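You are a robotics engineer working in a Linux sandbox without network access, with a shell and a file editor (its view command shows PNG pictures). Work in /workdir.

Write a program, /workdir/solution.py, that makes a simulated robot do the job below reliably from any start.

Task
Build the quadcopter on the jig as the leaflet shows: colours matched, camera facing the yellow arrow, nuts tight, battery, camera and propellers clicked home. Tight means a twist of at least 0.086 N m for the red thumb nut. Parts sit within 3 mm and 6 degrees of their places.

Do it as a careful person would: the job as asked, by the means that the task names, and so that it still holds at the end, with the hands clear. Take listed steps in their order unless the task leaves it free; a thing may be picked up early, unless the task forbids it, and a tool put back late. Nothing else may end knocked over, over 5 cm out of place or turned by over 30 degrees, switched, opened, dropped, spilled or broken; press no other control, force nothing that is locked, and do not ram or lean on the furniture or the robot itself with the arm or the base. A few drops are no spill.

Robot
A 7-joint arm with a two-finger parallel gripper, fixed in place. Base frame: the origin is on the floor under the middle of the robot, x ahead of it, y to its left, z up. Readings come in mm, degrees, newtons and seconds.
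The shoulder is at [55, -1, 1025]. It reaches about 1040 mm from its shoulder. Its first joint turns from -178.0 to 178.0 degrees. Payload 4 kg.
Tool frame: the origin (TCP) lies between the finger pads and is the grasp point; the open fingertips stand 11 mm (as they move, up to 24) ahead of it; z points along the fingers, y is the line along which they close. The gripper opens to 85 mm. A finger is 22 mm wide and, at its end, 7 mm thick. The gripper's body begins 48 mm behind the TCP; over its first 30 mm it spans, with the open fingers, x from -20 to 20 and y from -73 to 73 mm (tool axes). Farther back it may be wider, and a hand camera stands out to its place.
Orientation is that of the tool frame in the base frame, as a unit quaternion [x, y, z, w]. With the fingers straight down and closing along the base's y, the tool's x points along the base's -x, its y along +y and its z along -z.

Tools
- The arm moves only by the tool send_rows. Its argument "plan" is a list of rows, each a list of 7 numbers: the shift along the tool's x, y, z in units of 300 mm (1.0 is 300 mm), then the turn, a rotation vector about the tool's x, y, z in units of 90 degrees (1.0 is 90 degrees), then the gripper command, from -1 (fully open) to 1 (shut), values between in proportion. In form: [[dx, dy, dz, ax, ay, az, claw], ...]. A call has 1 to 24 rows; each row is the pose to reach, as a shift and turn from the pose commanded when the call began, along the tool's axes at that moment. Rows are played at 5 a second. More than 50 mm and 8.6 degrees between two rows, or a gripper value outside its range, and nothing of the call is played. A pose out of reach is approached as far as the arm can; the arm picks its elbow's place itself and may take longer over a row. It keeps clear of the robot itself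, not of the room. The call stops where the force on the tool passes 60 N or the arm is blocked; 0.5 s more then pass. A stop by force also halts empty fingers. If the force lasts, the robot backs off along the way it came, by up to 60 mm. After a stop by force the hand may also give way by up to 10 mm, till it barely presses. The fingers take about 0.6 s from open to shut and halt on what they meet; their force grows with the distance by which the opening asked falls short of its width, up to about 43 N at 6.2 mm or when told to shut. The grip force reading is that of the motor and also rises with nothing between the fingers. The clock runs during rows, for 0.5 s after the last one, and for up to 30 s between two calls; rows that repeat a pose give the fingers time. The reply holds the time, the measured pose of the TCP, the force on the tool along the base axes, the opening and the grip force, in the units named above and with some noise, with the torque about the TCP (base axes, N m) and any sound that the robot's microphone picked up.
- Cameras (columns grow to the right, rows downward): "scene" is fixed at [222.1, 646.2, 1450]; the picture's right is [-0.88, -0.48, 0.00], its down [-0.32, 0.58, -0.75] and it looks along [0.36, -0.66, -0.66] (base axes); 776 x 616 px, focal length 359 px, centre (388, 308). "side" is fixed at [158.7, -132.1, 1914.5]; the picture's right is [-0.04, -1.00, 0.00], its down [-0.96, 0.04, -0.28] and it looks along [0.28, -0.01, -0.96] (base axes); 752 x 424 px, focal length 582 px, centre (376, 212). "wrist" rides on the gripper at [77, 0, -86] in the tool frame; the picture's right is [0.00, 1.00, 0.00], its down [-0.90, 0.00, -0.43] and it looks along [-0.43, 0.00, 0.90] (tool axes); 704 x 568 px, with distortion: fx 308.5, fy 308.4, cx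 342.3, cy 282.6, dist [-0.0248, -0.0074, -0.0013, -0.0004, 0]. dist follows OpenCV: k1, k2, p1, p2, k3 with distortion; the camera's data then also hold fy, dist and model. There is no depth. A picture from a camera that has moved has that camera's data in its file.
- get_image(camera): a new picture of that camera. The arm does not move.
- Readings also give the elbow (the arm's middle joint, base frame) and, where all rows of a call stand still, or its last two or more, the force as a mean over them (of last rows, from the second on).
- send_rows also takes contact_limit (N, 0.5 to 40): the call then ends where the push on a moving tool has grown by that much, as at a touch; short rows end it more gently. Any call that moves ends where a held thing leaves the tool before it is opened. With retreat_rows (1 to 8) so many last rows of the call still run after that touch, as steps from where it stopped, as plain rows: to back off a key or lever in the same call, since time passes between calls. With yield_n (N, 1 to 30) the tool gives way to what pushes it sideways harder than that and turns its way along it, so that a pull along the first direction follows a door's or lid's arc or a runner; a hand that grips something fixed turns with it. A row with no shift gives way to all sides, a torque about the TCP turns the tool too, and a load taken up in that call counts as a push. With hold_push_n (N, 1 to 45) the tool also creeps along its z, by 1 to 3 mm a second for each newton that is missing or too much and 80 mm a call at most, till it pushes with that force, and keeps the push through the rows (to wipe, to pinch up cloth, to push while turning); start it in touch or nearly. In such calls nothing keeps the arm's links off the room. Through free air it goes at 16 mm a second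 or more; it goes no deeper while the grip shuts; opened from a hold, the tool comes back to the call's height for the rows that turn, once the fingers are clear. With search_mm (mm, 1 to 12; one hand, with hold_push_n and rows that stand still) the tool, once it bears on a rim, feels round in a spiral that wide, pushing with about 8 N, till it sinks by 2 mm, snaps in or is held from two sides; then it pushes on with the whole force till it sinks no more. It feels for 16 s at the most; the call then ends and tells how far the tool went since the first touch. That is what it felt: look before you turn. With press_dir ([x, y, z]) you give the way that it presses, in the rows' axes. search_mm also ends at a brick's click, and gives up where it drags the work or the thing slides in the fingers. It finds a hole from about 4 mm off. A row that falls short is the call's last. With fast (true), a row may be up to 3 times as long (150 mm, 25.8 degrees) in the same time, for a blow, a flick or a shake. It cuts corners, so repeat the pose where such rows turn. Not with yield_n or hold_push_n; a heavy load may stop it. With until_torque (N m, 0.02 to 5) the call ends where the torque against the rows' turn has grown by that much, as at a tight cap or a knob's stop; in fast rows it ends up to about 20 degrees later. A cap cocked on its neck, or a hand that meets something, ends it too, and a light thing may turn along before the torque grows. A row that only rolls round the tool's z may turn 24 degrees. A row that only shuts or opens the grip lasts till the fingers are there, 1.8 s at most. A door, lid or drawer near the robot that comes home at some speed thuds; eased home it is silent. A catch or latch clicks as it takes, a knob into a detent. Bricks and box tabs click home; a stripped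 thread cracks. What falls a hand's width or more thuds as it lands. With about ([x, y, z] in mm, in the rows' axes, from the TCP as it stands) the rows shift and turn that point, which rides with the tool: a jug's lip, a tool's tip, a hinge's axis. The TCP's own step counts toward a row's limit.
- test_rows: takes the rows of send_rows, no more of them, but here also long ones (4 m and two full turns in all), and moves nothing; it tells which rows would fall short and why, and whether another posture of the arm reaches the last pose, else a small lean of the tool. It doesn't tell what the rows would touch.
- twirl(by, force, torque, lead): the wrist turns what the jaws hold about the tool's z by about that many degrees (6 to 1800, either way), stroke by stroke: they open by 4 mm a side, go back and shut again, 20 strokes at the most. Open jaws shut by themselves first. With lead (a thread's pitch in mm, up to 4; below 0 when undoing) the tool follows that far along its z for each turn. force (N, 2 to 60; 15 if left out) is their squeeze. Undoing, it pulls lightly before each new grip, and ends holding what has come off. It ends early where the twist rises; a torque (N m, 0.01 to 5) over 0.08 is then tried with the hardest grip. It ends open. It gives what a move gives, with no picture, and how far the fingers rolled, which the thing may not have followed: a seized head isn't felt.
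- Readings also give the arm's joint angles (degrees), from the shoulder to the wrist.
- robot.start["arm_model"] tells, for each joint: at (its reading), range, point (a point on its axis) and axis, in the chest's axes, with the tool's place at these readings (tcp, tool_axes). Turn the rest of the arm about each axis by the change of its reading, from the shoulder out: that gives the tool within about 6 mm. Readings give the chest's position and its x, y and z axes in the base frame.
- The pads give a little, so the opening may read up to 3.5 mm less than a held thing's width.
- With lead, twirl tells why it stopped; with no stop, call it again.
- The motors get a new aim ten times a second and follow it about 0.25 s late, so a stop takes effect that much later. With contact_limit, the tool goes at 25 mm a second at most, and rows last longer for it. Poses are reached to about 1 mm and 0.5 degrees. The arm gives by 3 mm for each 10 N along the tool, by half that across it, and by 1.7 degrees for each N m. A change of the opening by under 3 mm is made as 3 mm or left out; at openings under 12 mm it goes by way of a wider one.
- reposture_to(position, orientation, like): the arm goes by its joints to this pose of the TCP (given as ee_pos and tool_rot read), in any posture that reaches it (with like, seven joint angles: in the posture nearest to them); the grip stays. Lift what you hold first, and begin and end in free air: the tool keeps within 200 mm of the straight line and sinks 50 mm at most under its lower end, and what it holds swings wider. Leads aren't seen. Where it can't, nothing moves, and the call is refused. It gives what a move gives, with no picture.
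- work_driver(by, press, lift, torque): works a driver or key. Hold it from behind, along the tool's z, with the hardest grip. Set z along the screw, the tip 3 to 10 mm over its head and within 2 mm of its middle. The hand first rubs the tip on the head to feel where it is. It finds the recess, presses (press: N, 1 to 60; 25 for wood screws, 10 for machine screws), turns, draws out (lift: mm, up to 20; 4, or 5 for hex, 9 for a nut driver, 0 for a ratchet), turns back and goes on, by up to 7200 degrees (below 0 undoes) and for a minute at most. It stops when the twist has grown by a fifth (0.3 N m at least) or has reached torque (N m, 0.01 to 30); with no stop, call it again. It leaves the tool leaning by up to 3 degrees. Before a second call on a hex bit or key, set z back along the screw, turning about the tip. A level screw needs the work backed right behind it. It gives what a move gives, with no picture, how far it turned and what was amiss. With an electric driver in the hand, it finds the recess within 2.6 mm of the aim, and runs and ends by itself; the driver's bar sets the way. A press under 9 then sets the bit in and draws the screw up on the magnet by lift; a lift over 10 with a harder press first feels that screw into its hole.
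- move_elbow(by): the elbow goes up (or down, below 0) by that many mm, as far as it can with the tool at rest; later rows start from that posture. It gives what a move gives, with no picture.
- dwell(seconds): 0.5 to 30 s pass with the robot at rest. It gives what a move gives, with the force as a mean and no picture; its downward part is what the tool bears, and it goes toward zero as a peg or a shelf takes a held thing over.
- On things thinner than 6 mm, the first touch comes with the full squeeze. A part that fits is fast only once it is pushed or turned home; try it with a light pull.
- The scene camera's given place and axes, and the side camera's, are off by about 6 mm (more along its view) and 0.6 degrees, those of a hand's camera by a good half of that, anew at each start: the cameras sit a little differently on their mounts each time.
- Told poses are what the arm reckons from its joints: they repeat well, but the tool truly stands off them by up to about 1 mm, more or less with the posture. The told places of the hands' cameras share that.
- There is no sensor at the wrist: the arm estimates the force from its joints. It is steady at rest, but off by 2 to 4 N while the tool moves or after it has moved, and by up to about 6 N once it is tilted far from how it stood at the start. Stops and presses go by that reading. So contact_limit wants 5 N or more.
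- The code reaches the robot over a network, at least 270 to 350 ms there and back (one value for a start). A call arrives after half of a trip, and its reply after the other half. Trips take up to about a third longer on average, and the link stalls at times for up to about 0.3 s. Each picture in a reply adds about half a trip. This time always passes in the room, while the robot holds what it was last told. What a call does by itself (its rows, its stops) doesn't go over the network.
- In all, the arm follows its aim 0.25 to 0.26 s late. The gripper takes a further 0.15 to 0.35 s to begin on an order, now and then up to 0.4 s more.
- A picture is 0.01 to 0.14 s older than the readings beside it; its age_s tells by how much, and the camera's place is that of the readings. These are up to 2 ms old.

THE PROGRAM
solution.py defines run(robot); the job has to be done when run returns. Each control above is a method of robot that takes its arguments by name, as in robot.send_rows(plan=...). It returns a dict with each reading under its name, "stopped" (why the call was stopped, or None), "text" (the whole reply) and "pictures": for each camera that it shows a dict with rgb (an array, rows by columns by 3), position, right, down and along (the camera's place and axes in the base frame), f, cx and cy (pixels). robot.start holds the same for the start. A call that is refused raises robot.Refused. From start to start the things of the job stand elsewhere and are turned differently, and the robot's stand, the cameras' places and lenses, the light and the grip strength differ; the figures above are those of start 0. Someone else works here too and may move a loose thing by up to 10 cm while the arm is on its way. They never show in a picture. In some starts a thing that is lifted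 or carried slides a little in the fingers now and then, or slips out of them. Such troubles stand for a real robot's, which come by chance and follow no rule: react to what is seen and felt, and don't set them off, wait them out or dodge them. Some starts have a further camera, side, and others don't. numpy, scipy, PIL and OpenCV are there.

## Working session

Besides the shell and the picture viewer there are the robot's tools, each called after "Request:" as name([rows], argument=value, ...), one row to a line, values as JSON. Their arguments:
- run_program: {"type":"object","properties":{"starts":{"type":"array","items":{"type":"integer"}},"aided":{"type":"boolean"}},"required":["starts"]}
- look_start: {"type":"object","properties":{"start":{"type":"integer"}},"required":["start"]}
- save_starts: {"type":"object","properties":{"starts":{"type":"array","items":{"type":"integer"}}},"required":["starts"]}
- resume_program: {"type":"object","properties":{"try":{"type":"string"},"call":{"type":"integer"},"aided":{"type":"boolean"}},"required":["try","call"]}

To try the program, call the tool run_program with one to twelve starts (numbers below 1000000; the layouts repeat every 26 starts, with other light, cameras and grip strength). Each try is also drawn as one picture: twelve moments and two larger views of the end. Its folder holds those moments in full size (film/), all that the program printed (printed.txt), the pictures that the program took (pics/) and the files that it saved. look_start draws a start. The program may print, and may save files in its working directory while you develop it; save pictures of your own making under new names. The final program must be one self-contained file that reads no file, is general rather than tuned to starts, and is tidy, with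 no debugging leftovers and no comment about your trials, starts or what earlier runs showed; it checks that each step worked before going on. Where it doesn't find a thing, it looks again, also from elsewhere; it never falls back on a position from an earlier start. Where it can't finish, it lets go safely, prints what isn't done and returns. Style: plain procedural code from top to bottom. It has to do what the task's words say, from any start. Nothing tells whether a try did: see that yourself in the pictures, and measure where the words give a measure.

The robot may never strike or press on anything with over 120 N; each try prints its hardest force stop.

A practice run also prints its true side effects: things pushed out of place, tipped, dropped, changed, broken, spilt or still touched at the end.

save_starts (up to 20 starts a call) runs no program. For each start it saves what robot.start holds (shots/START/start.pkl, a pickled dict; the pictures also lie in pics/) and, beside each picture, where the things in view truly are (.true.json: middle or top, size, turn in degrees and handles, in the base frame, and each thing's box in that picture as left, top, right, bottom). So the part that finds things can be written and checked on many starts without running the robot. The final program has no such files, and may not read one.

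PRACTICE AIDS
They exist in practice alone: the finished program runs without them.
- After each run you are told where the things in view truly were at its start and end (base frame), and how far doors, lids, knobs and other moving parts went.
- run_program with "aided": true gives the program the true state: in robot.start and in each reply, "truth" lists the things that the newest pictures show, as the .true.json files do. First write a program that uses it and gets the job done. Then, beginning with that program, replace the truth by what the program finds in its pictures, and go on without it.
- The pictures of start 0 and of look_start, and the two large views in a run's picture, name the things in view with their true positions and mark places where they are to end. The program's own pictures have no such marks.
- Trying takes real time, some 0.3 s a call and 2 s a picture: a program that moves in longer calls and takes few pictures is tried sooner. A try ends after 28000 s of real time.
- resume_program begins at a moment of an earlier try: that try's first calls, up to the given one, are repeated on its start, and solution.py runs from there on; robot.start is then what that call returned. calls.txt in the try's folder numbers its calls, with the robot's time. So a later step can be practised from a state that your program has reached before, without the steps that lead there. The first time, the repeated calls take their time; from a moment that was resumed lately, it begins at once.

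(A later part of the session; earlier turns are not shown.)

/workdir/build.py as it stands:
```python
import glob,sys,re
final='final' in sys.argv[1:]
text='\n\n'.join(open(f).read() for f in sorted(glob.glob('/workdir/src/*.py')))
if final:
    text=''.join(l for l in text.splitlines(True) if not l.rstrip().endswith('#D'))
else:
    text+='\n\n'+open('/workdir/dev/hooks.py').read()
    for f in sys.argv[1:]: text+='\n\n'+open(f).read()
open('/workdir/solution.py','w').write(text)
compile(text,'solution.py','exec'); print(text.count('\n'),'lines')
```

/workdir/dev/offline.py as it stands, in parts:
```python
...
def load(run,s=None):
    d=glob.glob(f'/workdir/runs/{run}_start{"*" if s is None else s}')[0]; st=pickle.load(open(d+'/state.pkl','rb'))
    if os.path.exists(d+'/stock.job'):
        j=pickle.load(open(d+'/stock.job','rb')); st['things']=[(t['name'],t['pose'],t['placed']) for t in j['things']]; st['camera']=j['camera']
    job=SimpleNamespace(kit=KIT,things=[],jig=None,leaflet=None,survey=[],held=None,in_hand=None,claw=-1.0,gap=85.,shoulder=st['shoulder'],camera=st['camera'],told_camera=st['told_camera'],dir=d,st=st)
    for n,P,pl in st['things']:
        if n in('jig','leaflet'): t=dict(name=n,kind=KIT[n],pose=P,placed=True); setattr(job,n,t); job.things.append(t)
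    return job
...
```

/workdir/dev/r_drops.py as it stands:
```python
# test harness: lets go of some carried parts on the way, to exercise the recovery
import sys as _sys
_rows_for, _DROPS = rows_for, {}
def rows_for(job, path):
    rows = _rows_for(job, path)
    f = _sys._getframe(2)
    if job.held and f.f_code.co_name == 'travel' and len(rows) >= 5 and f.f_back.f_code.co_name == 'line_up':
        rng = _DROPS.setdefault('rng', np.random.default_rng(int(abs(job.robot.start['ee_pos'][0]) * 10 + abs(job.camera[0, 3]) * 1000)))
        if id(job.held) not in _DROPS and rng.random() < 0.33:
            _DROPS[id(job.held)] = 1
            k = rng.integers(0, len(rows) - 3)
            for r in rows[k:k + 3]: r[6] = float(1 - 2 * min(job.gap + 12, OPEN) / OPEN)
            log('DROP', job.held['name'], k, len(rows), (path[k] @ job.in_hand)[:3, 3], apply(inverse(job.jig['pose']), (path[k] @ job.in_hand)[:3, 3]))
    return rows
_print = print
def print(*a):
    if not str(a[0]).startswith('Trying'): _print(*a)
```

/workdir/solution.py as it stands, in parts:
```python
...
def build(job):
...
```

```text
    ~~~^^^^^^^^^^^^^^^^^^^^^^^^^^^^^^^^^^^^^^^^^^^^^^^^^^^^^^^^^^^^^^^^^^^^^^^^^^^^^^^^^^^^^^^^^^^^^^^^^^^^^^^^^^^^^^^^^^^^^^^^^^^^^^^^^^^^^^^^^^^^^^^^^^^^^^^^^^^^^^^^^^^^^^^^^^^^^^^^^^^^^^^^^^^^^^^^^^^^^^^^^^^^^^^^^^^^^^^^^^^^^^^^^^^^^^^^^^^^^^^^^^^^^^^^^^^^^^^^^^^^^^^^^^^^^^^^^^^^^^^^^^^^^^^^^^^^^^^^^^^^^^^^^^^^^^^^^^^^^^^^^^^^^^^^^^^^^^^^^^^^^^^^^^^^^^^^^^^^^^^^^^^^^^^^^^^^^^^^^^^^^^^^^^^^^^^^^^^^^^^^^^^^^^^^^^^^^^^^^^^^^^^^^^^^^^^^^^^^^^^^^^^^^^^^^^^^^^^^^^^^^^^^^^^^^^^^^^^^^^^^^^^^^^^^^^^^^^^^^^^^^^^^^^^^^^^^
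  File "solution.py", line 1707, in log
    print(*[round(float(x), 2) if isinstance(x, (float, np.floating)) else x for x in a], file=_LOG['f'], flush=True)
    ~~~~~^^^^^^^^^^^^^^^^^^^^^^^^^^^^^^^^^^^^^^^^^^^^^^^^^^^^^^^^^^^^^^^^^^^^^^^^^^^^^^^^^^^^^^^^^^^^^^^^^^^^^^^^^^^^
TypeError: print() got an unexpected keyword argument 'file'

start 142: the program crashed; ended at 0 s after 0 calls; force stops 0; side effects: none; picture: runs/025_start142/film.png
truly, at the start (base frame, mm): studded bottom plate middle [323.0, -379.0, 760.0], turned -171.0 degrees; green motor arm middle [316.0, 16.0, 758.0], turned 92.0 degrees; orange motor arm middle [591.0, 211.0, 758.0], turned -153.0 degrees; green motor arm middle [636.0, 108.0, 758.0], turned -174.0 degrees; orange motor arm middle [395.0, -95.0, 758.0], turned -8.0 degrees; top deck middle [536.0, -407.0, 763.0], turned -82.0 degrees; red thumb nut middle [409.0, 51.0, 747.0], turned 40.0 degrees; red thumb nut middle [298.0, -160.0, 747.0], turned -109.0 degrees; red thumb nut middle [515.0, -185.0, 756.0], turned -3.0 degrees; red thumb nut middle [494.0, -8.0, 747.0], turned -101.0 degrees; blue flight battery middle [535.0, -62.0, 753.0], turned -78.0 degrees; white nose camera middle [491.0, 203.0, 750.0], turned -2.0 degrees; green two-blade propeller middle [310.0, -567.0, 764.0], turned -95.0 degrees; orange two-blade propeller middle [368.0, -575.0, 764.0], turned -102.0 degrees; green two-blade propeller middle [482.0, -593.0, 764.0], turned -97.0 degrees; orange two-blade propeller middle [425.0, -584.0, 764.0], turned -104.0 degrees
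truly, at the end (base frame, mm): studded bottom plate middle [323.0, -379.0, 760.0], turned -171.0 degrees; green motor arm middle [316.0, 16.0, 758.0], turned 92.0 degrees; orange motor arm middle [591.0, 211.0, 758.0], turned -153.0 degrees; green motor arm middle [636.0, 108.0, 758.0], turned -174.0 degrees; orange motor arm middle [395.0, -95.0, 758.0], turned -8.0 degrees; top deck middle [536.0, -407.0, 763.0], turned -82.0 degrees; red thumb nut middle [409.0, 51.0, 747.0], turned 40.0 degrees; red thumb nut middle [298.0, -160.0, 747.0], turned -109.0 degrees; red thumb nut middle [515.0, -185.0, 756.0], turned -3.0 degrees; red thumb nut middle [494.0, -8.0, 747.0], turned -101.0 degrees; blue flight battery middle [535.0, -62.0, 753.0], turned -78.0 degrees; white nose camera middle [491.0, 203.0, 750.0], turned -2.0 degrees; green two-blade propeller middle [310.0, -567.0, 764.0], turned -95.0 degrees; orange two-blade propeller middle [368.0, -575.0, 764.0], turned -102.0 degrees; green two-blade propeller middle [482.0, -593.0, 764.0], turned -97.0 degrees; orange two-blade propeller middle [425.0, -584.0, 764.0], turned -104.0 degrees
Traceback (most recent call last):
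  File "solution.py", line 1691, in run
    job = start_job(robot)
  File "solution.py", line 1087, in start_job
    take_in(job, start)
    ~~~~~~~^^^^^^^^^^^^
  File "solution.py", line 808, in take_in
    log_reply(job, reply)  #D
    ~~~~~~~~~^^^^^^^^^^^^
  File "solution.py", line 1714, in log_reply
    log('   .', _LOG['n'], '<'.join(n for n in names if n != 'play'), r['clock'], r['ee_pos'], 'F', r['contact_force'], 'gap', r['finger_gap'], r['gripper_force'], 'q', [round(q) for q in r['joint angles']], (r.get('stopped') or '').replace('the force on the tool changed by as much as was asked; the commanded pose now lies on the row\'s line, as far along as the tool got','touch'), {k: v for k, v in r.items() if k not in _STD and k != 'mean force' and not k.startswith(('stopped','out of reach','stops so'))} or '')
    ~~~^^^^^^^^^^^^^^^^^^^^^^^^^^^^^^^^^^^^^^^^^^^^^^^^^^^^^^^^^^^^^^^^^^^^^^^^^^^^^^^^^^^^^^^^^^^^^^^^^^^^^^^^^^^^^^^^^^^^^^^^^^^^^^^^^^^^^^^^^^^^^^^^^^^^^^^^^^^^^^^^^^^^^^^^^^^^^^^^^^^^^^^^^^^^^^^^^^^^^^^^^^^^^^^^^^^^^^^^^^^^^^^^^^^^^^^^^^^^^^^^^^^^^^^^^^^^^^^^^^^^^^^^^^^^^^^^^^^^^^^^^^^^^^^^^^^^^^^^^^^^^^^^^^^^^^^^^^^^^^^^^^^^^^^^^^^^^^^^^^^^^^^^^^^^^^^^^^^^^^^^^^^^^^^^^^^^^^^^^^^^^^^^^^^^^^^^^^^^^^^^^^^^^^^^^^^^^^^^^^^^^^^^^^^^^^^^^^^^^^^^^^^^^^^^^^^^^^^^^^^^^^^^^^^^^^^^^^^^^^^^^^^^^^^^^^^^^^^^^^^^^^^^^^^^^^^^
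  File "solution.py", line 1707, in log
    print(*[round(float(x), 2) if isinstance(x, (float, np.floating)) else x for x in a], file=_LOG['f'], flush=True)
    ~~~~~^^^^^^^^^^^^^^^^^^^^^^^^^^^^^^^^^^^^^^^^^^^^^^^^^^^^^^^^^^^^^^^^^^^^^^^^^^^^^^^^^^^^^^^^^^^^^^^^^^^^^^^^^^^^
TypeError: print() got an unexpected keyword argument 'file'

start 130: the program crashed; ended at 0 s after 0 calls; force stops 0; side effects: none; picture: runs/025_start130/film.png
truly, at the start (base frame, mm): studded bottom plate middle [504.0, -300.0, 765.0], turned 10.0 degrees; green motor arm middle [379.0, 97.0, 758.0], turned -169.0 degrees; orange motor arm middle [617.0, 4.0, 758.0], turned 127.0 degrees; green motor arm middle [310.0, -140.0, 758.0], turned -77.0 degrees; orange motor arm middle [461.0, 364.0, 758.0], turned -81.0 degrees; top deck middle [616.0, -322.0, 758.0], turned -1.0 degrees; red thumb nut middle [625.0, 170.0, 747.0], turned -16.0 degrees; red thumb nut middle [411.0, -57.0, 756.0], turned 11.0 degrees; red thumb nut middle [356.0, 332.0, 747.0], turned 62.0 degrees; red thumb nut middle [350.0, 5.0, 747.0], turned -108.0 degrees; blue flight battery middle [618.0, -187.0, 753.0], turned -4.0 degrees; white nose camera middle [506.0, 124.0, 750.0], turned 160.0 degrees; green two-blade propeller middle [478.0, -596.0, 764.0], turned -49.0 degrees; orange two-blade propeller middle [525.0, -561.0, 764.0], turned -56.0 degrees; green two-blade propeller middle [617.0, -491.0, 764.0], turned -51.0 degrees; orange two-blade propeller middle [571.0, -526.0, 764.0], turned -58.0 degrees
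truly, at the end (base frame, mm): studded bottom plate middle [504.0, -300.0, 765.0], turned 10.0 degrees; green motor arm middle [379.0, 97.0, 758.0], turned -169.0 degrees; orange motor arm middle [617.0, 4.0, 758.0], turned 127.0 degrees; green motor arm middle [310.0, -140.0, 758.0], turned -77.0 degrees; orange motor arm middle [461.0, 364.0, 758.0], turned -81.0 degrees; top deck middle [616.0, -322.0, 758.0], turned -1.0 degrees; red thumb nut middle [625.0, 170.0, 747.0], turned -16.0 degrees; red thumb nut middle [411.0, -57.0, 756.0], turned 11.0 degrees; red thumb nut middle [356.0, 332.0, 747.0], turned 62.0 degrees; red thumb nut middle [350.0, 5.0, 747.0], turned -108.0 degrees; blue flight battery middle [618.0, -187.0, 753.0], turned -4.0 degrees; white nose camera middle [506.0, 124.0, 750.0], turned 160.0 degrees; green two-blade propeller middle [478.0, -596.0, 764.0], turned -49.0 degrees; orange two-blade propeller middle [525.0, -561.0, 764.0], turned -56.0 degrees; green two-blade propeller middle [617.0, -491.0, 764.0], turned -51.0 degrees; orange two-blade propeller middle [571.0, -526.0, 764.0], turned -58.0 degrees
Traceback (most recent call last):
  File "solution.py", line 1691, in run
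    job = start_job(robot)
  File "solution.py", line 1087, in start_job
    take_in(job, start)
    ~~~~~~~^^^^^^^^^^^^
  File "solution.py", line 808, in take_in
    log_reply(job, reply)  #D
    ~~~~~~~~~^^^^^^^^^^^^
  File "solution.py", line 1714, in log_reply
    log('   .', _LOG['n'], '<'.join(n for n in names if n != 'play'), r['clock'], r['ee_pos'], 'F', r['contact_force'], 'gap', r['finger_gap'], r['gripper_force'], 'q', [round(q) for q in r['joint angles']], (r.get('stopped') or '').replace('the force on the tool changed by as much as was asked; the commanded pose now lies on the row\'s line, as far along as the tool got','touch'), {k: v for k, v in r.items() if k not in _STD and k != 'mean force' and not k.startswith(('stopped','out of reach','stops so'))} or '')
    ~~~^^^^^^^^^^^^^^^^^^^^^^^^^^^^^^^^^^^^^^^^^^^^^^^^^^^^^^^^^^^^^^^^^^^^^^^^^^^^^^^^^^^^^^^^^^^^^^^^^^^^^^^^^^^^^^^^^^^^^^^^^^^^^^^^^^^^^^^^^^^^^^^^^^^^^^^^^^^^^^^^^^^^^^^^^^^^^^^^^^^^^^^^^^^^^^^^^^^^^^^^^^^^^^^^^^^^^^^^^^^^^^^^^^^^^^^^^^^^^^^^^^^^^^^^^^^^^^^^^^^^^^^^^^^^^^^^^^^^^^^^^^^^^^^^^^^^^^^^^^^^^^^^^^^^^^^^^^^^^^^^^^^^^^^^^^^^^^^^^^^^^^^^^^^^^^^^^^^^^^^^^^^^^^^^^^^^^^^^^^^^^^^^^^^^^^^^^^^^^^^^^^^^^^^^^^^^^^^^^^^^^^^^^^^^^^^^^^^^^^^^^^^^^^^^^^^^^^^^^^^^^^^^^^^^^^^^^^^^^^^^^^^^^^^^^^^^^^^^^^^^^^^^^^^^^^^^
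  File "solution.py", line 1707, in log
    print(*[round(float(x), 2) if isinstance(x, (float, np.floating)) else x for x in a], file=_LOG['f'], flush=True)
    ~~~~~^^^^^^^^^^^^^^^^^^^^^^^^^^^^^^^^^^^^^^^^^^^^^^^^^^^^^^^^^^^^^^^^^^^^^^^^^^^^^^^^^^^^^^^^^^^^^^^^^^^^^^^^^^^^
TypeError: print() got an unexpected keyword argument 'file'

start 131: the program crashed; ended at 0 s after 0 calls; force stops 0; side effects: none; picture: runs/025_start131/film.png
truly, at the start (base frame, mm): studded bottom plate middle [447.0, 119.0, 767.0], turned 15.0 degrees; green motor arm middle [146.0, 425.0, 758.0], turned 146.0 degrees; orange motor arm middle [256.0, 395.0, 758.0], turned 39.0 degrees; green motor arm middle [251.0, 522.0, 758.0], turned -94.0 degrees; orange motor arm middle [153.0, 762.0, 758.0], turned 1.0 degrees; top deck middle [576.0, 291.0, 762.0], turned 167.0 degrees; red thumb nut middle [298.0, 673.0, 747.0], turned 104.0 degrees; red thumb nut middle [450.0, 738.0, 747.0], turned -40.0 degrees; red thumb nut middle [-1.0, 628.0, 747.0], turned -51.0 degrees; red thumb nut middle [180.0, 472.0, 747.0], turned -80.0 degrees; blue flight battery middle [356.0, 571.0, 753.0], turned -62.0 degrees; white nose camera middle [38.0, 604.0, 750.0], turned -158.0 degrees; green two-blade propeller middle [698.0, 114.0, 764.0], turned -54.0 degrees; orange two-blade propeller middle [747.0, 144.0, 764.0], turned -61.0 degrees; green two-blade propeller middle [846.0, 205.0, 764.0], turned -56.0 degrees; orange two-blade propeller middle [796.0, 175.0, 764.0], turned -63.0 degrees
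truly, at the end (base frame, mm): studded bottom plate middle [447.0, 119.0, 767.0], turned 15.0 degrees; green motor arm middle [146.0, 425.0, 758.0], turned 146.0 degrees; orange motor arm middle [256.0, 395.0, 758.0], turned 39.0 degrees; green motor arm middle [251.0, 522.0, 758.0], turned -94.0 degrees; orange motor arm middle [153.0, 762.0, 758.0], turned 1.0 degrees; top deck middle [576.0, 291.0, 762.0], turned 167.0 degrees; red thumb nut middle [298.0, 673.0, 747.0], turned 104.0 degrees; red thumb nut middle [450.0, 738.0, 747.0], turned -40.0 degrees; red thumb nut middle [-1.0, 628.0, 747.0], turned -51.0 degrees; red thumb nut middle [180.0, 472.0, 747.0], turned -80.0 degrees; blue flight battery middle [356.0, 571.0, 753.0], turned -62.0 degrees; white nose camera middle [38.0, 604.0, 750.0], turned -158.0 degrees; green two-blade propeller middle [698.0, 114.0, 764.0], turned -54.0 degrees; orange two-blade propeller middle [747.0, 144.0, 764.0], turned -61.0 degrees; green two-blade propeller middle [846.0, 205.0, 764.0], turned -56.0 degrees; orange two-blade propeller middle [796.0, 175.0, 764.0], turned -63.0 degrees
Traceback (most recent call last):
  File "solution.py", line 1691, in run
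    job = start_job(robot)
  File "solution.py", line 1087, in start_job
    take_in(job, start)
    ~~~~~~~^^^^^^^^^^^^
  File "solution.py", line 808, in take_in
    log_reply(job, reply)  #D
    ~~~~~~~~~^^^^^^^^^^^^
  File "solution.py", line 1714, in log_reply
    log('   .', _LOG['n'], '<'.join(n for n in names if n != 'play'), r['clock'], r['ee_pos'], 'F', r['contact_force'], 'gap', r['finger_gap'], r['gripper_force'], 'q', [round(q) for q in r['joint angles']], (r.get('stopped') or '').replace('the force on the tool changed by as much as was asked; the commanded pose now lies on the row\'s line, as far along as the tool got','touch'), {k: v for k, v in r.items() if k not in _STD and k != 'mean force' and not k.startswith(('stopped','out of reach','stops so'))} or '')
    ~~~^^^^^^^^^^^^^^^^^^^^^^^^^^^^^^^^^^^^^^^^^^^^^^^^^^^^^^^^^^^^^^^^^^^^^^^^^^^^^^^^^^^^^^^^^^^^^^^^^^^^^^^^^^^^^^^^^^^^^^^^^^^^^^^^^^^^^^^^^^^^^^^^^^^^^^^^^^^^^^^^^^^^^^^^^^^^^^^^^^^^^^^^^^^^^^^^^^^^^^^^^^^^^^^^^^^^^^^^^^^^^^^^^^^^^^^^^^^^^^^^^^^^^^^^^^^^^^^^^^^^^^^^^^^^^^^^^^^^^^^^^^^^^^^^^^^^^^^^^^^^^^^^^^^^^^^^^^^^^^^^^^^^^^^^^^^^^^^^^^^^^^^^^^^^^^^^^^^^^^^^^^^^^^^^^^^^^^^^^^^^^^^^^^^^^^^^^^^^^^^^^^^^^^^^^^^^^^^^^^^^^^^^^^^^^^^^^^^^^^^^^^^^^^^^^^^^^^^^^^^^^^^^^^^^^^^^^^^^^^^^^^^^^^^^^^^^^^^^^^^^^^^^^^^^^^^^
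  File "solution.py", line 1707, in log
    print(*[round(float(x), 2) if isinstance(x, (float, np.floating)) else x for x in a], file=_LOG['f'], flush=True)
    ~~~~~^^^^^^^^^^^^^^^^^^^^^^^^^^^^^^^^^^^^^^^^^^^^^^^^^^^^^^^^^^^^^^^^^^^^^^^^^^^^^^^^^^^^^^^^^^^^^^^^^^^^^^^^^^^^
TypeError: print() got an unexpected keyword argument 'file'

start 136: the program crashed; ended at 0 s after 0 calls; force stops 0; side effects: none; picture: runs/025_start136/film.png
truly, at the start (base frame, mm): studded bottom plate middle [516.0, 62.0, 764.0], turned -119.0 degrees; green motor arm middle [235.0, 299.0, 758.0], turned -21.0 degrees; orange motor arm middle [358.0, 481.0, 758.0], turned 128.0 degrees; green motor arm middle [326.0, 423.0, 758.0], turned 141.0 degrees; orange motor arm middle [248.0, 403.0, 758.0], turned 148.0 degrees; top deck middle [647.0, 176.0, 749.0], turned 144.0 degrees; red thumb nut middle [514.0, 573.0, 747.0], turned -32.0 degrees; red thumb nut middle [58.0, 439.0, 747.0], turned 148.0 degrees; red thumb nut middle [558.0, 669.0, 747.0], turned 167.0 degrees; red thumb nut middle [303.0, 656.0, 747.0], turned 169.0 degrees; blue flight battery middle [439.0, 516.0, 753.0], turned -52.0 degrees; white nose camera middle [521.0, 432.0, 750.0], turned 22.0 degrees; green two-blade propeller middle [697.0, -11.0, 764.0], turned -64.0 degrees; orange two-blade propeller middle [751.0, 10.0, 764.0], turned -71.0 degrees; green two-blade propeller middle [859.0, 52.0, 764.0], turned -66.0 degrees; orange two-blade propeller middle [805.0, 31.0, 764.0], turned -73.0 degrees
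truly, at the end (base frame, mm): studded bottom plate middle [516.0, 62.0, 764.0], turned -119.0 degrees; green motor arm middle [235.0, 299.0, 758.0], turned -21.0 degrees; orange motor arm middle [358.0, 481.0, 758.0], turned 128.0 degrees; green motor arm middle [326.0, 423.0, 758.0], turned 141.0 degrees; orange motor arm middle [248.0, 403.0, 758.0], turned 148.0 degrees; top deck middle [647.0, 176.0, 749.0], turned 144.0 degrees; red thumb nut middle [514.0, 573.0, 747.0], turned -32.0 degrees; red thumb nut middle [58.0, 439.0, 747.0], turned 148.0 degrees; red thumb nut middle [558.0, 669.0, 747.0], turned 167.0 degrees; red thumb nut middle [303.0, 656.0, 747.0], turned 169.0 degrees; blue flight battery middle [439.0, 516.0, 753.0], turned -52.0 degrees; white nose camera middle [521.0, 432.0, 750.0], turned 22.0 degrees; green two-blade propeller middle [697.0, -11.0, 764.0], turned -64.0 degrees; orange two-blade propeller middle [751.0, 10.0, 764.0], turned -71.0 degrees; green two-blade propeller middle [859.0, 52.0, 764.0], turned -66.0 degrees; orange two-blade propeller middle [805.0, 31.0, 764.0], turned -73.0 degrees
Traceback (most recent call last):
  File "solution.py", line 1691, in run
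    job = start_job(robot)
  File "solution.py", line 1087, in start_job
    take_in(job, start)
    ~~~~~~~^^^^^^^^^^^^
  File "solution.py", line 808, in take_in
    log_reply(job, reply)  #D
    ~~~~~~~~~^^^^^^^^^^^^
  File "solution.py", line 1714, in log_reply
    log('   .', _LOG['n'], '<'.join(n for n in names if n != 'play'), r['clock'], r['ee_pos'], 'F', r['contact_force'], 'gap', r['finger_gap'], r['gripper_force'], 'q', [round(q) for q in r['joint angles']], (r.get('stopped') or '').replace('the force on the tool changed by as much as was asked; the commanded pose now lies on the row\'s line, as far along as the tool got','touch'), {k: v for k, v in r.items() if k not in _STD and k != 'mean force' and not k.startswith(('stopped','out of reach','stops so'))} or '')
    ~~~^^^^^^^^^^^^^^^^^^^^^^^^^^^^^^^^^^^^^^^^^^^^^^^^^^^^^^^^^^^^^^^^^^^^^^^^^^^^^^^^^^^^^^^^^^^^^^^^^^^^^^^^^^^^^^^^^^^^^^^^^^^^^^^^^^^^^^^^^^^^^^^^^^^^^^^^^^^^^^^^^^^^^^^^^^^^^^^^^^^^^^^^^^^^^^^^^^^^^^^^^^^^^^^^^^^^^^^^^^^^^^^^^^^^^^^^^^^^^^^^^^^^^^^^^^^^^^^^^^^^^^^^^^^^^^^^^^^^^^^^^^^^^^^^^^^^^^^^^^^^^^^^^^^^^^^^^^^^^^^^^^^^^^^^^^^^^^^^^^^^^^^^^^^^^^^^^^^^^^^^^^^^^^^^^^^^^^^^^^^^^^^^^^^^^^^^^^^^^^^^^^^^^^^^^^^^^^^^^^^^^^^^^^^^^^^^^^^^^^^^^^^^^^^^^^^^^^^^^^^^^^^^^^^^^^^^^^^^^^^^^^^^^^^^^^^^^^^^^^^^^^^^^^^^^^^^
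  File "solution.py", line 1707, in log
    print(*[round(float(x), 2) if isinstance(x, (float, np.floating)) else x for x in a], file=_LOG['f'], flush=True)
    ~~~~~^^^^^^^^^^^^^^^^^^^^^^^^^^^^^^^^^^^^^^^^^^^^^^^^^^^^^^^^^^^^^^^^^^^^^^^^^^^^^^^^^^^^^^^^^^^^^^^^^^^^^^^^^^^^
TypeError: print() got an unexpected keyword argument 'file'

start 138: the program crashed; ended at 0 s after 0 calls; force stops 0; side effects: none; picture: runs/025_start138/film.png
truly, at the start (base frame, mm): studded bottom plate middle [585.0, 72.0, 764.0], turned 124.0 degrees; green motor arm middle [291.0, 338.0, 758.0], turned 156.0 degrees; orange motor arm middle [517.0, 473.0, 758.0], turned 43.0 degrees; green motor arm middle [395.0, 194.0, 758.0], turned 141.0 degrees; orange motor arm middle [488.0, 672.0, 758.0], turned -56.0 degrees; top deck middle [716.0, 282.0, 760.0], turned 52.0 degrees; red thumb nut middle [436.0, 360.0, 747.0], turned 113.0 degrees; red thumb nut middle [129.0, 410.0, 747.0], turned -163.0 degrees; red thumb nut middle [340.0, 415.0, 747.0], turned 56.0 degrees; red thumb nut middle [378.0, 432.0, 747.0], turned -111.0 degrees; blue flight battery middle [218.0, 568.0, 753.0], turned -20.0 degrees; white nose camera middle [154.0, 509.0, 750.0], turned -83.0 degrees; green two-blade propeller middle [773.0, -9.0, 764.0], turned -42.0 degrees; orange two-blade propeller middle [815.0, 31.0, 764.0], turned -49.0 degrees; green two-blade propeller middle [898.0, 112.0, 764.0], turned -44.0 degrees; orange two-blade propeller middle [856.0, 71.0, 764.0], turned -51.0 degrees
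truly, at the end (base frame, mm): studded bottom plate middle [585.0, 72.0, 764.0], turned 124.0 degrees; green motor arm middle [291.0, 338.0, 758.0], turned 156.0 degrees; orange motor arm middle [517.0, 473.0, 758.0], turned 43.0 degrees; green motor arm middle [395.0, 194.0, 758.0], turned 141.0 degrees; orange motor arm middle [488.0, 672.0, 758.0], turned -56.0 degrees; top deck middle [716.0, 282.0, 760.0], turned 52.0 degrees; red thumb nut middle [436.0, 360.0, 747.0], turned 113.0 degrees; red thumb nut middle [129.0, 410.0, 747.0], turned -163.0 degrees; red thumb nut middle [340.0, 415.0, 747.0], turned 56.0 degrees; red thumb nut middle [378.0, 432.0, 747.0], turned -111.0 degrees; blue flight battery middle [218.0, 568.0, 753.0], turned -20.0 degrees; white nose camera middle [154.0, 509.0, 750.0], turned -83.0 degrees; green two-blade propeller middle [773.0, -9.0, 764.0], turned -42.0 degrees; orange two-blade propeller middle [815.0, 31.0, 764.0], turned -49.0 degrees; green two-blade propeller middle [898.0, 112.0, 764.0], turned -44.0 degrees; orange two-blade propeller middle [856.0, 71.0, 764.0], turned -51.0 degrees
Traceback (most recent call last):
  File "solution.py", line 1691, in run
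    job = start_job(robot)
  File "solution.py", line 1087, in start_job
    take_in(job, start)
    ~~~~~~~^^^^^^^^^^^^
  File "solution.py", line 808, in take_in
    log_reply(job, reply)  #D
    ~~~~~~~~~^^^^^^^^^^^^
  File "solution.py", line 1714, in log_reply
    log('   .', _LOG['n'], '<'.join(n for n in names if n != 'play'), r['clock'], r['ee_pos'], 'F', r['contact_force'], 'gap', r['finger_gap'], r['gripper_force'], 'q', [round(q) for q in r['joint angles']], (r.get('stopped') or '').replace('the force on the tool changed by as much as was asked; the commanded pose now lies on the row\'s line, as far along as the tool got','touch'), {k: v for k, v in r.items() if k not in _STD and k != 'mean force' and not k.startswith(('stopped','out of reach','stops so'))} or '')
    ~~~^^^^^^^^^^^^^^^^^^^^^^^^^^^^^^^^^^^^^^^^^^^^^^^^^^^^^^^^^^^^^^^^^^^^^^^^^^^^^^^^^^^^^^^^^^^^^^^^^^^^^^^^^^^^^^^^^^^^^^^^^^^^^^^^^^^^^^^^^^^^^^^^^^^^^^^^^^^^^^^^^^^^^^^^^^^^^^^^^^^^^^^^^^^^^^^^^^^^^^^^^^^^^^^^^^^^^^^^^^^^^^^^^^^^^^^^^^^^^^^^^^^^^^^^^^^^^^^^^^^^^^^^^^^^^^^^^^^^^^^^^^^^^^^^^^^^^^^^^^^^^^^^^^^^^^^^^^^^^^^^^^^^^^^^^^^^^^^^^^^^^^^^^^^^^^^^^^^^^^^^^^^^^^^^^^^^^^^^^^^^^^^^^^^^^^^^^^^^^^^^^^^^^^^^^^^^^^^^^^^^^^^^^^^^^^^^^^^^^^^^^^^^^^^^^^^^^^^^^^^^^^^^^^^^^^^^^^^^^^^^^^^^^^^^^^^^^^^^^^^^^^^^^^^^^^^^
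  File "solution.py", line 1707, in log
    print(*[round(float(x), 2) if isinstance(x, (float, np.floating)) else x for x in a], file=_LOG['f'], flush=True)
    ~~~~~^^^^^^^^^^^^^^^^^^^^^^^^^^^^^^^^^^^^^^^^^^^^^^^^^^^^^^^^^^^^^^^^^^^^^^^^^^^^^^^^^^^^^^^^^^^^^^^^^^^^^^^^^^^^
TypeError: print() got an unexpected keyword argument 'file'

start 145: the program crashed; ended at 0 s after 0 calls; force stops 0; side effects: none; picture: runs/025_start145/film.png
truly, at the start (base frame, mm): studded bottom plate middle [449.0, -194.0, 766.0], turned 1.0 degrees; green motor arm middle [596.0, 169.0, 758.0], turned 77.0 degrees; orange motor arm middle [538.0, 380.0, 758.0], turned -73.0 degrees; green motor arm middle [504.0, 173.0, 758.0], turned 70.0 degrees; orange motor arm middle [319.0, 161.0, 758.0], turned 66.0 degrees; top deck middle [316.0, -70.0, 752.0], turned -165.0 degrees; red thumb nut middle [717.0, 321.0, 747.0], turned 161.0 degrees; red thumb nut middle [289.0, 246.0, 747.0], turned -154.0 degrees; red thumb nut middle [531.0, 7.0, 756.0], turned 35.0 degrees; red thumb nut middle [397.0, 115.0, 747.0], turned -171.0 degrees; blue flight battery middle [753.0, 152.0, 753.0], turned 8.0 degrees; white nose camera middle [535.0, 280.0, 750.0], turned 167.0 degrees; green two-blade propeller middle [362.0, -435.0, 764.0], turned -71.0 degrees; orange two-blade propeller middle [418.0, -419.0, 764.0], turned -78.0 degrees; green two-blade propeller middle [530.0, -389.0, 764.0], turned -73.0 degrees; orange two-blade propeller middle [474.0, -404.0, 764.0], turned -80.0 degrees
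truly, at the end (base frame, mm): studded bottom plate middle [449.0, -194.0, 766.0], turned 1.0 degrees; green motor arm middle [596.0, 169.0, 758.0], turned 77.0 degrees; orange motor arm middle [538.0, 380.0, 758.0], turned -73.0 degrees; green motor arm middle [504.0, 173.0, 758.0], turned 70.0 degrees; orange motor arm middle [319.0, 161.0, 758.0], turned 66.0 degrees; top deck middle [316.0, -70.0, 752.0], turned -165.0 degrees; red thumb nut middle [717.0, 321.0, 747.0], turned 161.0 degrees; red thumb nut middle [289.0, 246.0, 747.0], turned -154.0 degrees; red thumb nut middle [531.0, 7.0, 756.0], turned 35.0 degrees; red thumb nut middle [397.0, 115.0, 747.0], turned -171.0 degrees; blue flight battery middle [753.0, 152.0, 753.0], turned 8.0 degrees; white nose camera middle [535.0, 280.0, 750.0], turned 167.0 degrees; green two-blade propeller middle [362.0, -435.0, 764.0], turned -71.0 degrees; orange two-blade propeller middle [418.0, -419.0, 764.0], turned -78.0 degrees; green two-blade propeller middle [530.0, -389.0, 764.0], turned -73.0 degrees; orange two-blade propeller middle [474.0, -404.0, 764.0], turned -80.0 degrees
Traceback (most recent call last):
  File "solution.py", line 1691, in run
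    job = start_job(robot)
  File "solution.py", line 1087, in start_job
    take_in(job, start)
    ~~~~~~~^^^^^^^^^^^^
  File "solution.py", line 808, in take_in
    log_reply(job, reply)  #D
    ~~~~~~~~~^^^^^^^^^^^^
  File "solution.py", line 1714, in log_reply
    log('   .', _LOG['n'], '<'.join(n for n in names if n != 'play'), r['clock'], r['ee_pos'], 'F', r['contact_force'], 'gap', r['finger_gap'], r['gripper_force'], 'q', [round(q) for q in r['joint angles']], (r.get('stopped') or '').replace('the force on the tool changed by as much as was asked; the commanded pose now lies on the row\'s line, as far along as the tool got','touch'), {k: v for k, v in r.items() if k not in _STD and k != 'mean force' and not k.startswith(('stopped','out of reach','stops so'))} or '')
    ~~~^^^^^^^^^^^^^^^^^^^^^^^^^^^^^^^^^^^^^^^^^^^^^^^^^^^^^^^^^^^^^^^^^^^^^^^^^^^^^^^^^^^^^^^^^^^^^^^^^^^^^^^^^^^^^^^^^^^^^^^^^^^^^^^^^^^^^^^^^^^^^^^^^^^^^^^^^^^^^^^^^^^^^^^^^^^^^^^^^^^^^^^^^^^^^^^^^^^^^^^^^^^^^^^^^^^^^^^^^^^^^^^^^^^^^^^^^^^^^^^^^^^^^^^^^^^^^^^^^^^^^^^^^^^^^^^^^^^^^^^^^^^^^^^^^^^^^^^^^^^^^^^^^^^^^^^^^^^^^^^^^^^^^^^^^^^^^^^^^^^^^^^^^^^^^^^^^^^^^^^^^^^^^^^^^^^^^^^^^^^^^^^^^^^^^^^^^^^^^^^^^^^^^^^^^^^^^^^^^^^^^^^^^^^^^^^^^^^^^^^^^^^^^^^^^^^^^^^^^^^^^^^^^^^^^^^^^^^^^^^^^^^^^^^^^^^^^^^^^^^^^^^^^^^^^^^^
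  File "solution.py", line 1707, in log
    print(*[round(float(x), 2) if isinstance(x, (float, np.floating)) else x for x in a], file=_LOG['f'], flush=True)
    ~~~~~^^^^^^^^^^^^^^^^^^^^^^^^^^^^^^^^^^^^^^^^^^^^^^^^^^^^^^^^^^^^^^^^^^^^^^^^^^^^^^^^^^^^^^^^^^^^^^^^^^^^^^^^^^^^
TypeError: print() got an unexpected keyword argument 'file'

start 146: the program crashed; ended at 0 s after 0 calls; force stops 0; side effects: none; picture: runs/025_start146/film.png
truly, at the start (base frame, mm): studded bottom plate middle [553.0, 128.0, 764.0], turned -4.0 degrees; green motor arm middle [266.0, 382.0, 758.0], turned -24.0 degrees; orange motor arm middle [421.0, 482.0, 758.0], turned 111.0 degrees; green motor arm middle [144.0, 610.0, 758.0], turned -137.0 degrees; orange motor arm middle [300.0, 472.0, 758.0], turned 135.0 degrees; top deck middle [732.0, 300.0, 763.0], turned -30.0 degrees; red thumb nut middle [388.0, 586.0, 747.0], turned 80.0 degrees; red thumb nut middle [568.0, 567.0, 747.0], turned -155.0 degrees; red thumb nut middle [272.0, 691.0, 747.0], turned 151.0 degrees; red thumb nut middle [496.0, 256.0, 756.0], turned 6.0 degrees; blue flight battery middle [464.0, 766.0, 753.0], turned -126.0 degrees; white nose camera middle [330.0, 744.0, 750.0], turned 132.0 degrees; green two-blade propeller middle [704.0, -13.0, 764.0], turned -35.0 degrees; orange two-blade propeller middle [740.0, 32.0, 764.0], turned -42.0 degrees; green two-blade propeller middle [814.0, 122.0, 764.0], turned -37.0 degrees; orange two-blade propeller middle [777.0, 77.0, 764.0], turned -44.0 degrees
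truly, at the end (base frame, mm): studded bottom plate middle [553.0, 128.0, 764.0], turned -4.0 degrees; green motor arm middle [266.0, 382.0, 758.0], turned -24.0 degrees; orange motor arm middle [421.0, 482.0, 758.0], turned 111.0 degrees; green motor arm middle [144.0, 610.0, 758.0], turned -137.0 degrees; orange motor arm middle [300.0, 472.0, 758.0], turned 135.0 degrees; top deck middle [732.0, 300.0, 763.0], turned -30.0 degrees; red thumb nut middle [388.0, 586.0, 747.0], turned 80.0 degrees; red thumb nut middle [568.0, 567.0, 747.0], turned -155.0 degrees; red thumb nut middle [272.0, 691.0, 747.0], turned 151.0 degrees; red thumb nut middle [496.0, 256.0, 756.0], turned 6.0 degrees; blue flight battery middle [464.0, 766.0, 753.0], turned -126.0 degrees; white nose camera middle [330.0, 744.0, 750.0], turned 132.0 degrees; green two-blade propeller middle [704.0, -13.0, 764.0], turned -35.0 degrees; orange two-blade propeller middle [740.0, 32.0, 764.0], turned -42.0 degrees; green two-blade propeller middle [814.0, 122.0, 764.0], turned -37.0 degrees; orange two-blade propeller middle [777.0, 77.0, 764.0], turned -44.0 degrees
Traceback (most recent call last):
  File "solution.py", line 1691, in run
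    job = start_job(robot)
  File "solution.py", line 1087, in start_job
    take_in(job, start)
    ~~~~~~~^^^^^^^^^^^^
  File "solution.py", line 808, in take_in
    log_reply(job, reply)  #D
    ~~~~~~~~~^^^^^^^^^^^^
  File "solution.py", line 1714, in log_reply
    log('   .', _LOG['n'], '<'.join(n for n in names if n != 'play'), r['clock'], r['ee_pos'], 'F', r['contact_force'], 'gap', r['finger_gap'], r['gripper_force'], 'q', [round(q) for q in r['joint angles']], (r.get('stopped') or '').replace('the force on the tool changed by as much as was asked; the commanded pose now lies on the row\'s line, as far along as the tool got','touch'), {k: v for k, v in r.items() if k not in _STD and k != 'mean force' and not k.startswith(('stopped','out of reach','stops so'))} or '')
    ~~~^^^^^^^^^^^^^^^^^^^^^^^^^^^^^^^^^^^^^^^^^^^^^^^^^^^^^^^^^^^^^^^^^^^^^^^^^^^^^^^^^^^^^^^^^^^^^^^^^^^^^^^^^^^^^^^^^^^^^^^^^^^^^^^^^^^^^^^^^^^^^^^^^^^^^^^^^^^^^^^^^^^^^^^^^^^^^^^^^^^^^^^^^^^^^^^^^^^^^^^^^^^^^^^^^^^^^^^^^^^^^^^^^^^^^^^^^^^^^^^^^^^^^^^^^^^^^^^^^^^^^^^^^^^^^^^^^^^^^^^^^^^^^^^^^^^^^^^^^^^^^^^^^^^^^^^^^^^^^^^^^^^^^^^^^^^^^^^^^^^^^^^^^^^^^^^^^^^^^^^^^^^^^^^^^^^^^^^^^^^^^^^^^^^^^^^^^^^^^^^^^^^^^^^^^^^^^^^^^^^^^^^^^^^^^^^^^^^^^^^^^^^^^^^^^^^^^^^^^^^^^^^^^^^^^^^^^^^^^^^^^^^^^^^^^^^^^^^^^^^^^^^^^^^^^^^^
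  File "solution.py", line 1707, in log
    print(*[round(float(x), 2) if isinstance(x, (float, np.floating)) else x for x in a], file=_LOG['f'], flush=True)
    ~~~~~^^^^^^^^^^^^^^^^^^^^^^^^^^^^^^^^^^^^^^^^^^^^^^^^^^^^^^^^^^^^^^^^^^^^^^^^^^^^^^^^^^^^^^^^^^^^^^^^^^^^^^^^^^^^
TypeError: print() got an unexpected keyword argument 'file'

start 152: the program crashed; ended at 0 s after 0 calls; force stops 0; side effects: none; picture: runs/025_start152/film.png
truly, at the start (base frame, mm): studded bottom plate middle [464.0, 116.0, 763.0], turned -52.0 degrees; green motor arm middle [265.0, 351.0, 758.0], turned 128.0 degrees; orange motor arm middle [77.0, 639.0, 758.0], turned -7.0 degrees; green motor arm middle [569.0, 474.0, 758.0], turned 150.0 degrees; orange motor arm middle [357.0, 490.0, 758.0], turned -78.0 degrees; top deck middle [836.0, 195.0, 746.0], turned -133.0 degrees; red thumb nut middle [210.0, 684.0, 747.0], turned -121.0 degrees; red thumb nut middle [259.0, 469.0, 747.0], turned -33.0 degrees; red thumb nut middle [432.0, 653.0, 747.0], turned 141.0 degrees; red thumb nut middle [283.0, 673.0, 747.0], turned -173.0 degrees; blue flight battery middle [347.0, 642.0, 753.0], turned 46.0 degrees; white nose camera middle [214.0, 518.0, 750.0], turned -117.0 degrees; green two-blade propeller middle [632.0, 13.0, 764.0], turned -78.0 degrees; orange two-blade propeller middle [690.0, 21.0, 764.0], turned -85.0 degrees; green two-blade propeller middle [805.0, 38.0, 764.0], turned -80.0 degrees; orange two-blade propeller middle [747.0, 30.0, 764.0], turned -87.0 degrees
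truly, at the end (base frame, mm): studded bottom plate middle [464.0, 116.0, 763.0], turned -52.0 degrees; green motor arm middle [265.0, 351.0, 758.0], turned 128.0 degrees; orange motor arm middle [77.0, 639.0, 758.0], turned -7.0 degrees; green motor arm middle [569.0, 474.0, 758.0], turned 150.0 degrees; orange motor arm middle [357.0, 490.0, 758.0], turned -78.0 degrees; top deck middle [836.0, 195.0, 746.0], turned -133.0 degrees; red thumb nut middle [210.0, 684.0, 747.0], turned -121.0 degrees; red thumb nut middle [259.0, 469.0, 747.0], turned -33.0 degrees; red thumb nut middle [432.0, 653.0, 747.0], turned 141.0 degrees; red thumb nut middle [283.0, 673.0, 747.0], turned -173.0 degrees; blue flight battery middle [347.0, 642.0, 753.0], turned 46.0 degrees; white nose camera middle [214.0, 518.0, 750.0], turned -117.0 degrees; green two-blade propeller middle [632.0, 13.0, 764.0], turned -78.0 degrees; orange two-blade propeller middle [690.0, 21.0, 764.0], turned -85.0 degrees; green two-blade propeller middle [805.0, 38.0, 764.0], turned -80.0 degrees; orange two-blade propeller middle [747.0, 30.0, 764.0], turned -87.0 degrees
Traceback (most recent call last):
  File "solution.py", line 1691, in run
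    job = start_job(robot)
  File "solution.py", line 1087, in start_job
    take_in(job, start)
    ~~~~~~~^^^^^^^^^^^^
  File "solution.py", line 808, in take_in
    log_reply(job, reply)  #D
    ~~~~~~~~~^^^^^^^^^^^^
  File "solution.py", line 1714, in log_reply
    log('   .', _LOG['n'], '<'.join(n for n in names if n != 'play'), r['clock'], r['ee_pos'], 'F', r['contact_force'], 'gap', r['finger_gap'], r['gripper_force'], 'q', [round(q) for q in r['joint angles']], (r.get('stopped') or '').replace('the force on the tool changed by as much as was asked; the commanded pose now lies on the row\'s line, as far along as the tool got','touch'), {k: v for k, v in r.items() if k not in _STD and k != 'mean force' and not k.startswith(('stopped','out of reach','stops so'))} or '')
    ~~~^^^^^^^^^^^^^^^^^^^^^^^^^^^^^^^^^^^^^^^^^^^^^^^^^^^^^^^^^^^^^^^^^^^^^^^^^^^^^^^^^^^^^^^^^^^^^^^^^^^^^^^^^^^^^^^^^^^^^^^^^^^^^^^^^^^^^^^^^^^^^^^^^^^^^^^^^^^^^^^^^^^^^^^^^^^^^^^^^^^^^^^^^^^^^^^^^^^^^^^^^^^^^^^^^^^^^^^^^^^^^^^^^^^^^^^^^^^^^^^^^^^^^^^^^^^^^^^^^^^^^^^^^^^^^^^^^^^^^^^^^^^^^^^^^^^^^^^^^^^^^^^^^^^^^^^^^^^^^^^^^^^^^^^^^^^^^^^^^^^^^^^^^^^^^^^^^^^^^^^^^^^^^^^^^^^^^^^^^^^^^^^^^^^^^^^^^^^^^^^^^^^^^^^^^^^^^^^^^^^^^^^^^^^^^^^^^^^^^^^^^^^^^^^^^^^^^^^^^^^^^^^^^^^^^^^^^^^^^^^^^^^^^^^^^^^^^^^^^^^^^^^^^^^^^^^^
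  File "solution.py", line 1707, in log
    print(*[round(float(x), 2) if isinstance(x, (float, np.floating)) else x for x in a], file=_LOG['f'], flush=True)
    ~~~~~^^^^^^^^^^^^^^^^^^^^^^^^^^^^^^^^^^^^^^^^^^^^^^^^^^^^^^^^^^^^^^^^^^^^^^^^^^^^^^^^^^^^^^^^^^^^^^^^^^^^^^^^^^^^
TypeError: print() got an unexpected keyword argument 'file'

start 154: the program crashed; ended at 0 s after 0 calls; force stops 0; side effects: none; picture: runs/025_start154/film.png
truly, at the start (base frame, mm): studded bottom plate middle [586.0, 67.0, 764.0], turned 90.0 degrees; green motor arm middle [246.0, 325.0, 758.0], turned 129.0 degrees; orange motor arm middle [589.0, 461.0, 758.0], turned 87.0 degrees; green motor arm middle [497.0, 659.0, 758.0], turned 38.0 degrees; orange motor arm middle [345.0, 390.0, 758.0], turned 105.0 degrees; top deck middle [713.0, 236.0, 757.0], turned -114.0 degrees; red thumb nut middle [172.0, 584.0, 747.0], turned -107.0 degrees; red thumb nut middle [282.0, 513.0, 747.0], turned 83.0 degrees; red thumb nut middle [119.0, 633.0, 747.0], turned 158.0 degrees; red thumb nut middle [439.0, 429.0, 748.0], turned 43.0 degrees; blue flight battery middle [415.0, 487.0, 753.0], turned -106.0 degrees; white nose camera middle [397.0, 616.0, 750.0], turned 35.0 degrees; green two-blade propeller middle [739.0, -44.0, 764.0], turned -35.0 degrees; orange two-blade propeller middle [776.0, 1.0, 764.0], turned -42.0 degrees; green two-blade propeller middle [848.0, 91.0, 764.0], turned -37.0 degrees; orange two-blade propeller middle [812.0, 46.0, 764.0], turned -44.0 degrees
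truly, at the end (base frame, mm): studded bottom plate middle [586.0, 67.0, 764.0], turned 90.0 degrees; green motor arm middle [246.0, 325.0, 758.0], turned 129.0 degrees; orange motor arm middle [589.0, 461.0, 758.0], turned 87.0 degrees; green motor arm middle [497.0, 659.0, 758.0], turned 38.0 degrees; orange motor arm middle [345.0, 390.0, 758.0], turned 105.0 degrees; top deck middle [713.0, 236.0, 757.0], turned -114.0 degrees; red thumb nut middle [172.0, 584.0, 747.0], turned -107.0 degrees; red thumb nut middle [282.0, 513.0, 747.0], turned 83.0 degrees; red thumb nut middle [119.0, 633.0, 747.0], turned 158.0 degrees; red thumb nut middle [439.0, 429.0, 748.0], turned 43.0 degrees; blue flight battery middle [415.0, 487.0, 753.0], turned -106.0 degrees; white nose camera middle [397.0, 616.0, 750.0], turned 35.0 degrees; green two-blade propeller middle [739.0, -44.0, 764.0], turned -35.0 degrees; orange two-blade propeller middle [776.0, 1.0, 764.0], turned -42.0 degrees; green two-blade propeller middle [848.0, 91.0, 764.0], turned -37.0 degrees; orange two-blade propeller middle [812.0, 46.0, 764.0], turned -44.0 degrees
Traceback (most recent call last):
  File "solution.py", line 1691, in run
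    job = start_job(robot)
  File "solution.py", line 1087, in start_job
    take_in(job, start)
    ~~~~~~~^^^^^^^^^^^^
  File "solution.py", line 808, in take_in
    log_reply(job, reply)  #D
    ~~~~~~~~~^^^^^^^^^^^^
  File "solution.py", line 1714, in log_reply
    log('   .', _LOG['n'], '<'.join(n for n in names if n != 'play'), r['clock'], r['ee_pos'], 'F', r['contact_force'], 'gap', r['finger_gap'], r['gripper_force'], 'q', [round(q) for q in r['joint angles']], (r.get('stopped') or '').replace('the force on the tool changed by as much as was asked; the commanded pose now lies on the row\'s line, as far along as the tool got','touch'), {k: v for k, v in r.items() if k not in _STD and k != 'mean force' and not k.startswith(('stopped','out of reach','stops so'))} or '')
    ~~~^^^^^^^^^^^^^^^^^^^^^^^^^^^^^^^^^^^^^^^^^^^^^^^^^^^^^^^^^^^^^^^^^^^^^^^^^^^^^^^^^^^^^^^^^^^^^^^^^^^^^^^^^^^^^^^^^^^^^^^^^^^^^^^^^^^^^^^^^^^^^^^^^^^^^^^^^^^^^^^^^^^^^^^^^^^^^^^^^^^^^^^^^^^^^^^^^^^^^^^^^^^^^^^^^^^^^^^^^^^^^^^^^^^^^^^^^^^^^^^^^^^^^^^^^^^^^^^^^^^^^^^^^^^^^^^^^^^^^^^^^^^^^^^^^^^^^^^^^^^^^^^^^^^^^^^^^^^^^^^^^^^^^^^^^^^^^^^^^^^^^^^^^^^^^^^^^^^^^^^^^^^^^^^^^^^^^^^^^^^^^^^^^^^^^^^^^^^^^^^^^^^^^^^^^^^^^^^^^^^^^^^^^^^^^^^^^^^^^^^^^^^^^^^^^^^^^^^^^^^^^^^^^^^^^^^^^^^^^^^^^^^^^^^^^^^^^^^^^^^^^^^^^^^^^^^^
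  File "solution.py", line 1707, in log
    print(*[round(float(x), 2) if isinstance(x, (float, np.floating)) else x for x in a], file=_LOG['f'], flush=True)
    ~~~~~^^^^^^^^^^^^^^^^^^^^^^^^^^^^^^^^^^^^^^^^^^^^^^^^^^^^^^^^^^^^^^^^^^^^^^^^^^^^^^^^^^^^^^^^^^^^^^^^^^^^^^^^^^^^
TypeError: print() got an unexpected keyword argument 'file'
```

```bash
cd /workdir && python - <<'E'
s=open('dev/r_drops.py').read()
open('dev/r_drops.py','w').write(s[:s.index('_print = print')])
E
cat > dev/smoke.py <<'E'
# smoke.py: solution.py must get as far as its first call on the robot
import os,pickle,runpy,tempfile
os.chdir(tempfile.mkdtemp())
class Reached(BaseException): pass
class Robot:
    Refused=type('Refused',(Exception,),{})
    start=pickle.load(open('/workdir/shots/0/start.pkl','rb'))
    def send_rows(self,**k): raise Reached
try: runpy.run_path('/workdir/solution.py')['run'](Robot())
except Reached: print('smoke ok')
E
python build.py dev/r_drops.py && python dev/smoke.py && python -m pyflakes solution.py 2>&1 | head -5; python - <<'E'
import runpy,pickle,numpy as np,os,tempfile
from types import SimpleNamespace
os.chdir(tempfile.mkdtemp())
G=runpy.run_path('/workdir/solution.py')
G=G['run'].__globals__
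start=pickle.load(open('/workdir/shots/0/start.pkl','rb'))
job=G['start_job'](SimpleNamespace(start=start)); job.jig={'pose':np.eye(4)}; job.in_hand=np.eye(4); job.gap=17; job.claw=1
def play(): return G['rows_for'](job,[job.aim]*8)
def travel(): return play()
def line_up(): return travel()
hs=[{'name':'nut'} for _ in range(9)]
for job.held in hs: print([round(r[6],1) for r in line_up()],end=' ')
E
```

```text
1750 lines
smoke ok
python3.13: No module named pyflakes
[1.0, 1.0, 0.3, 0.3, 0.3, 1.0, 1.0, 1.0] [1.0, 1.0, 1.0, 1.0, 1.0, 1.0, 1.0, 1.0] [1.0, 1.0, 1.0, 1.0, 1.0, 1.0, 1.0, 1.0] [1.0, 1.0, 1.0, 1.0, 1.0, 1.0, 1.0, 1.0] [1.0, 1.0, 1.0, 0.3, 0.3, 0.3, 1.0, 1.0] [1.0, 1.0, 1.0, 1.0, 1.0, 1.0, 1.0, 1.0] [0.3, 0.3, 0.3, 1.0, 1.0, 1.0, 1.0, 1.0] [1.0, 1.0, 1.0, 1.0, 1.0, 1.0, 1.0, 1.0] [1.0, 1.0, 1.0, 1.0, 1.0, 1.0, 1.0, 1.0] 
```

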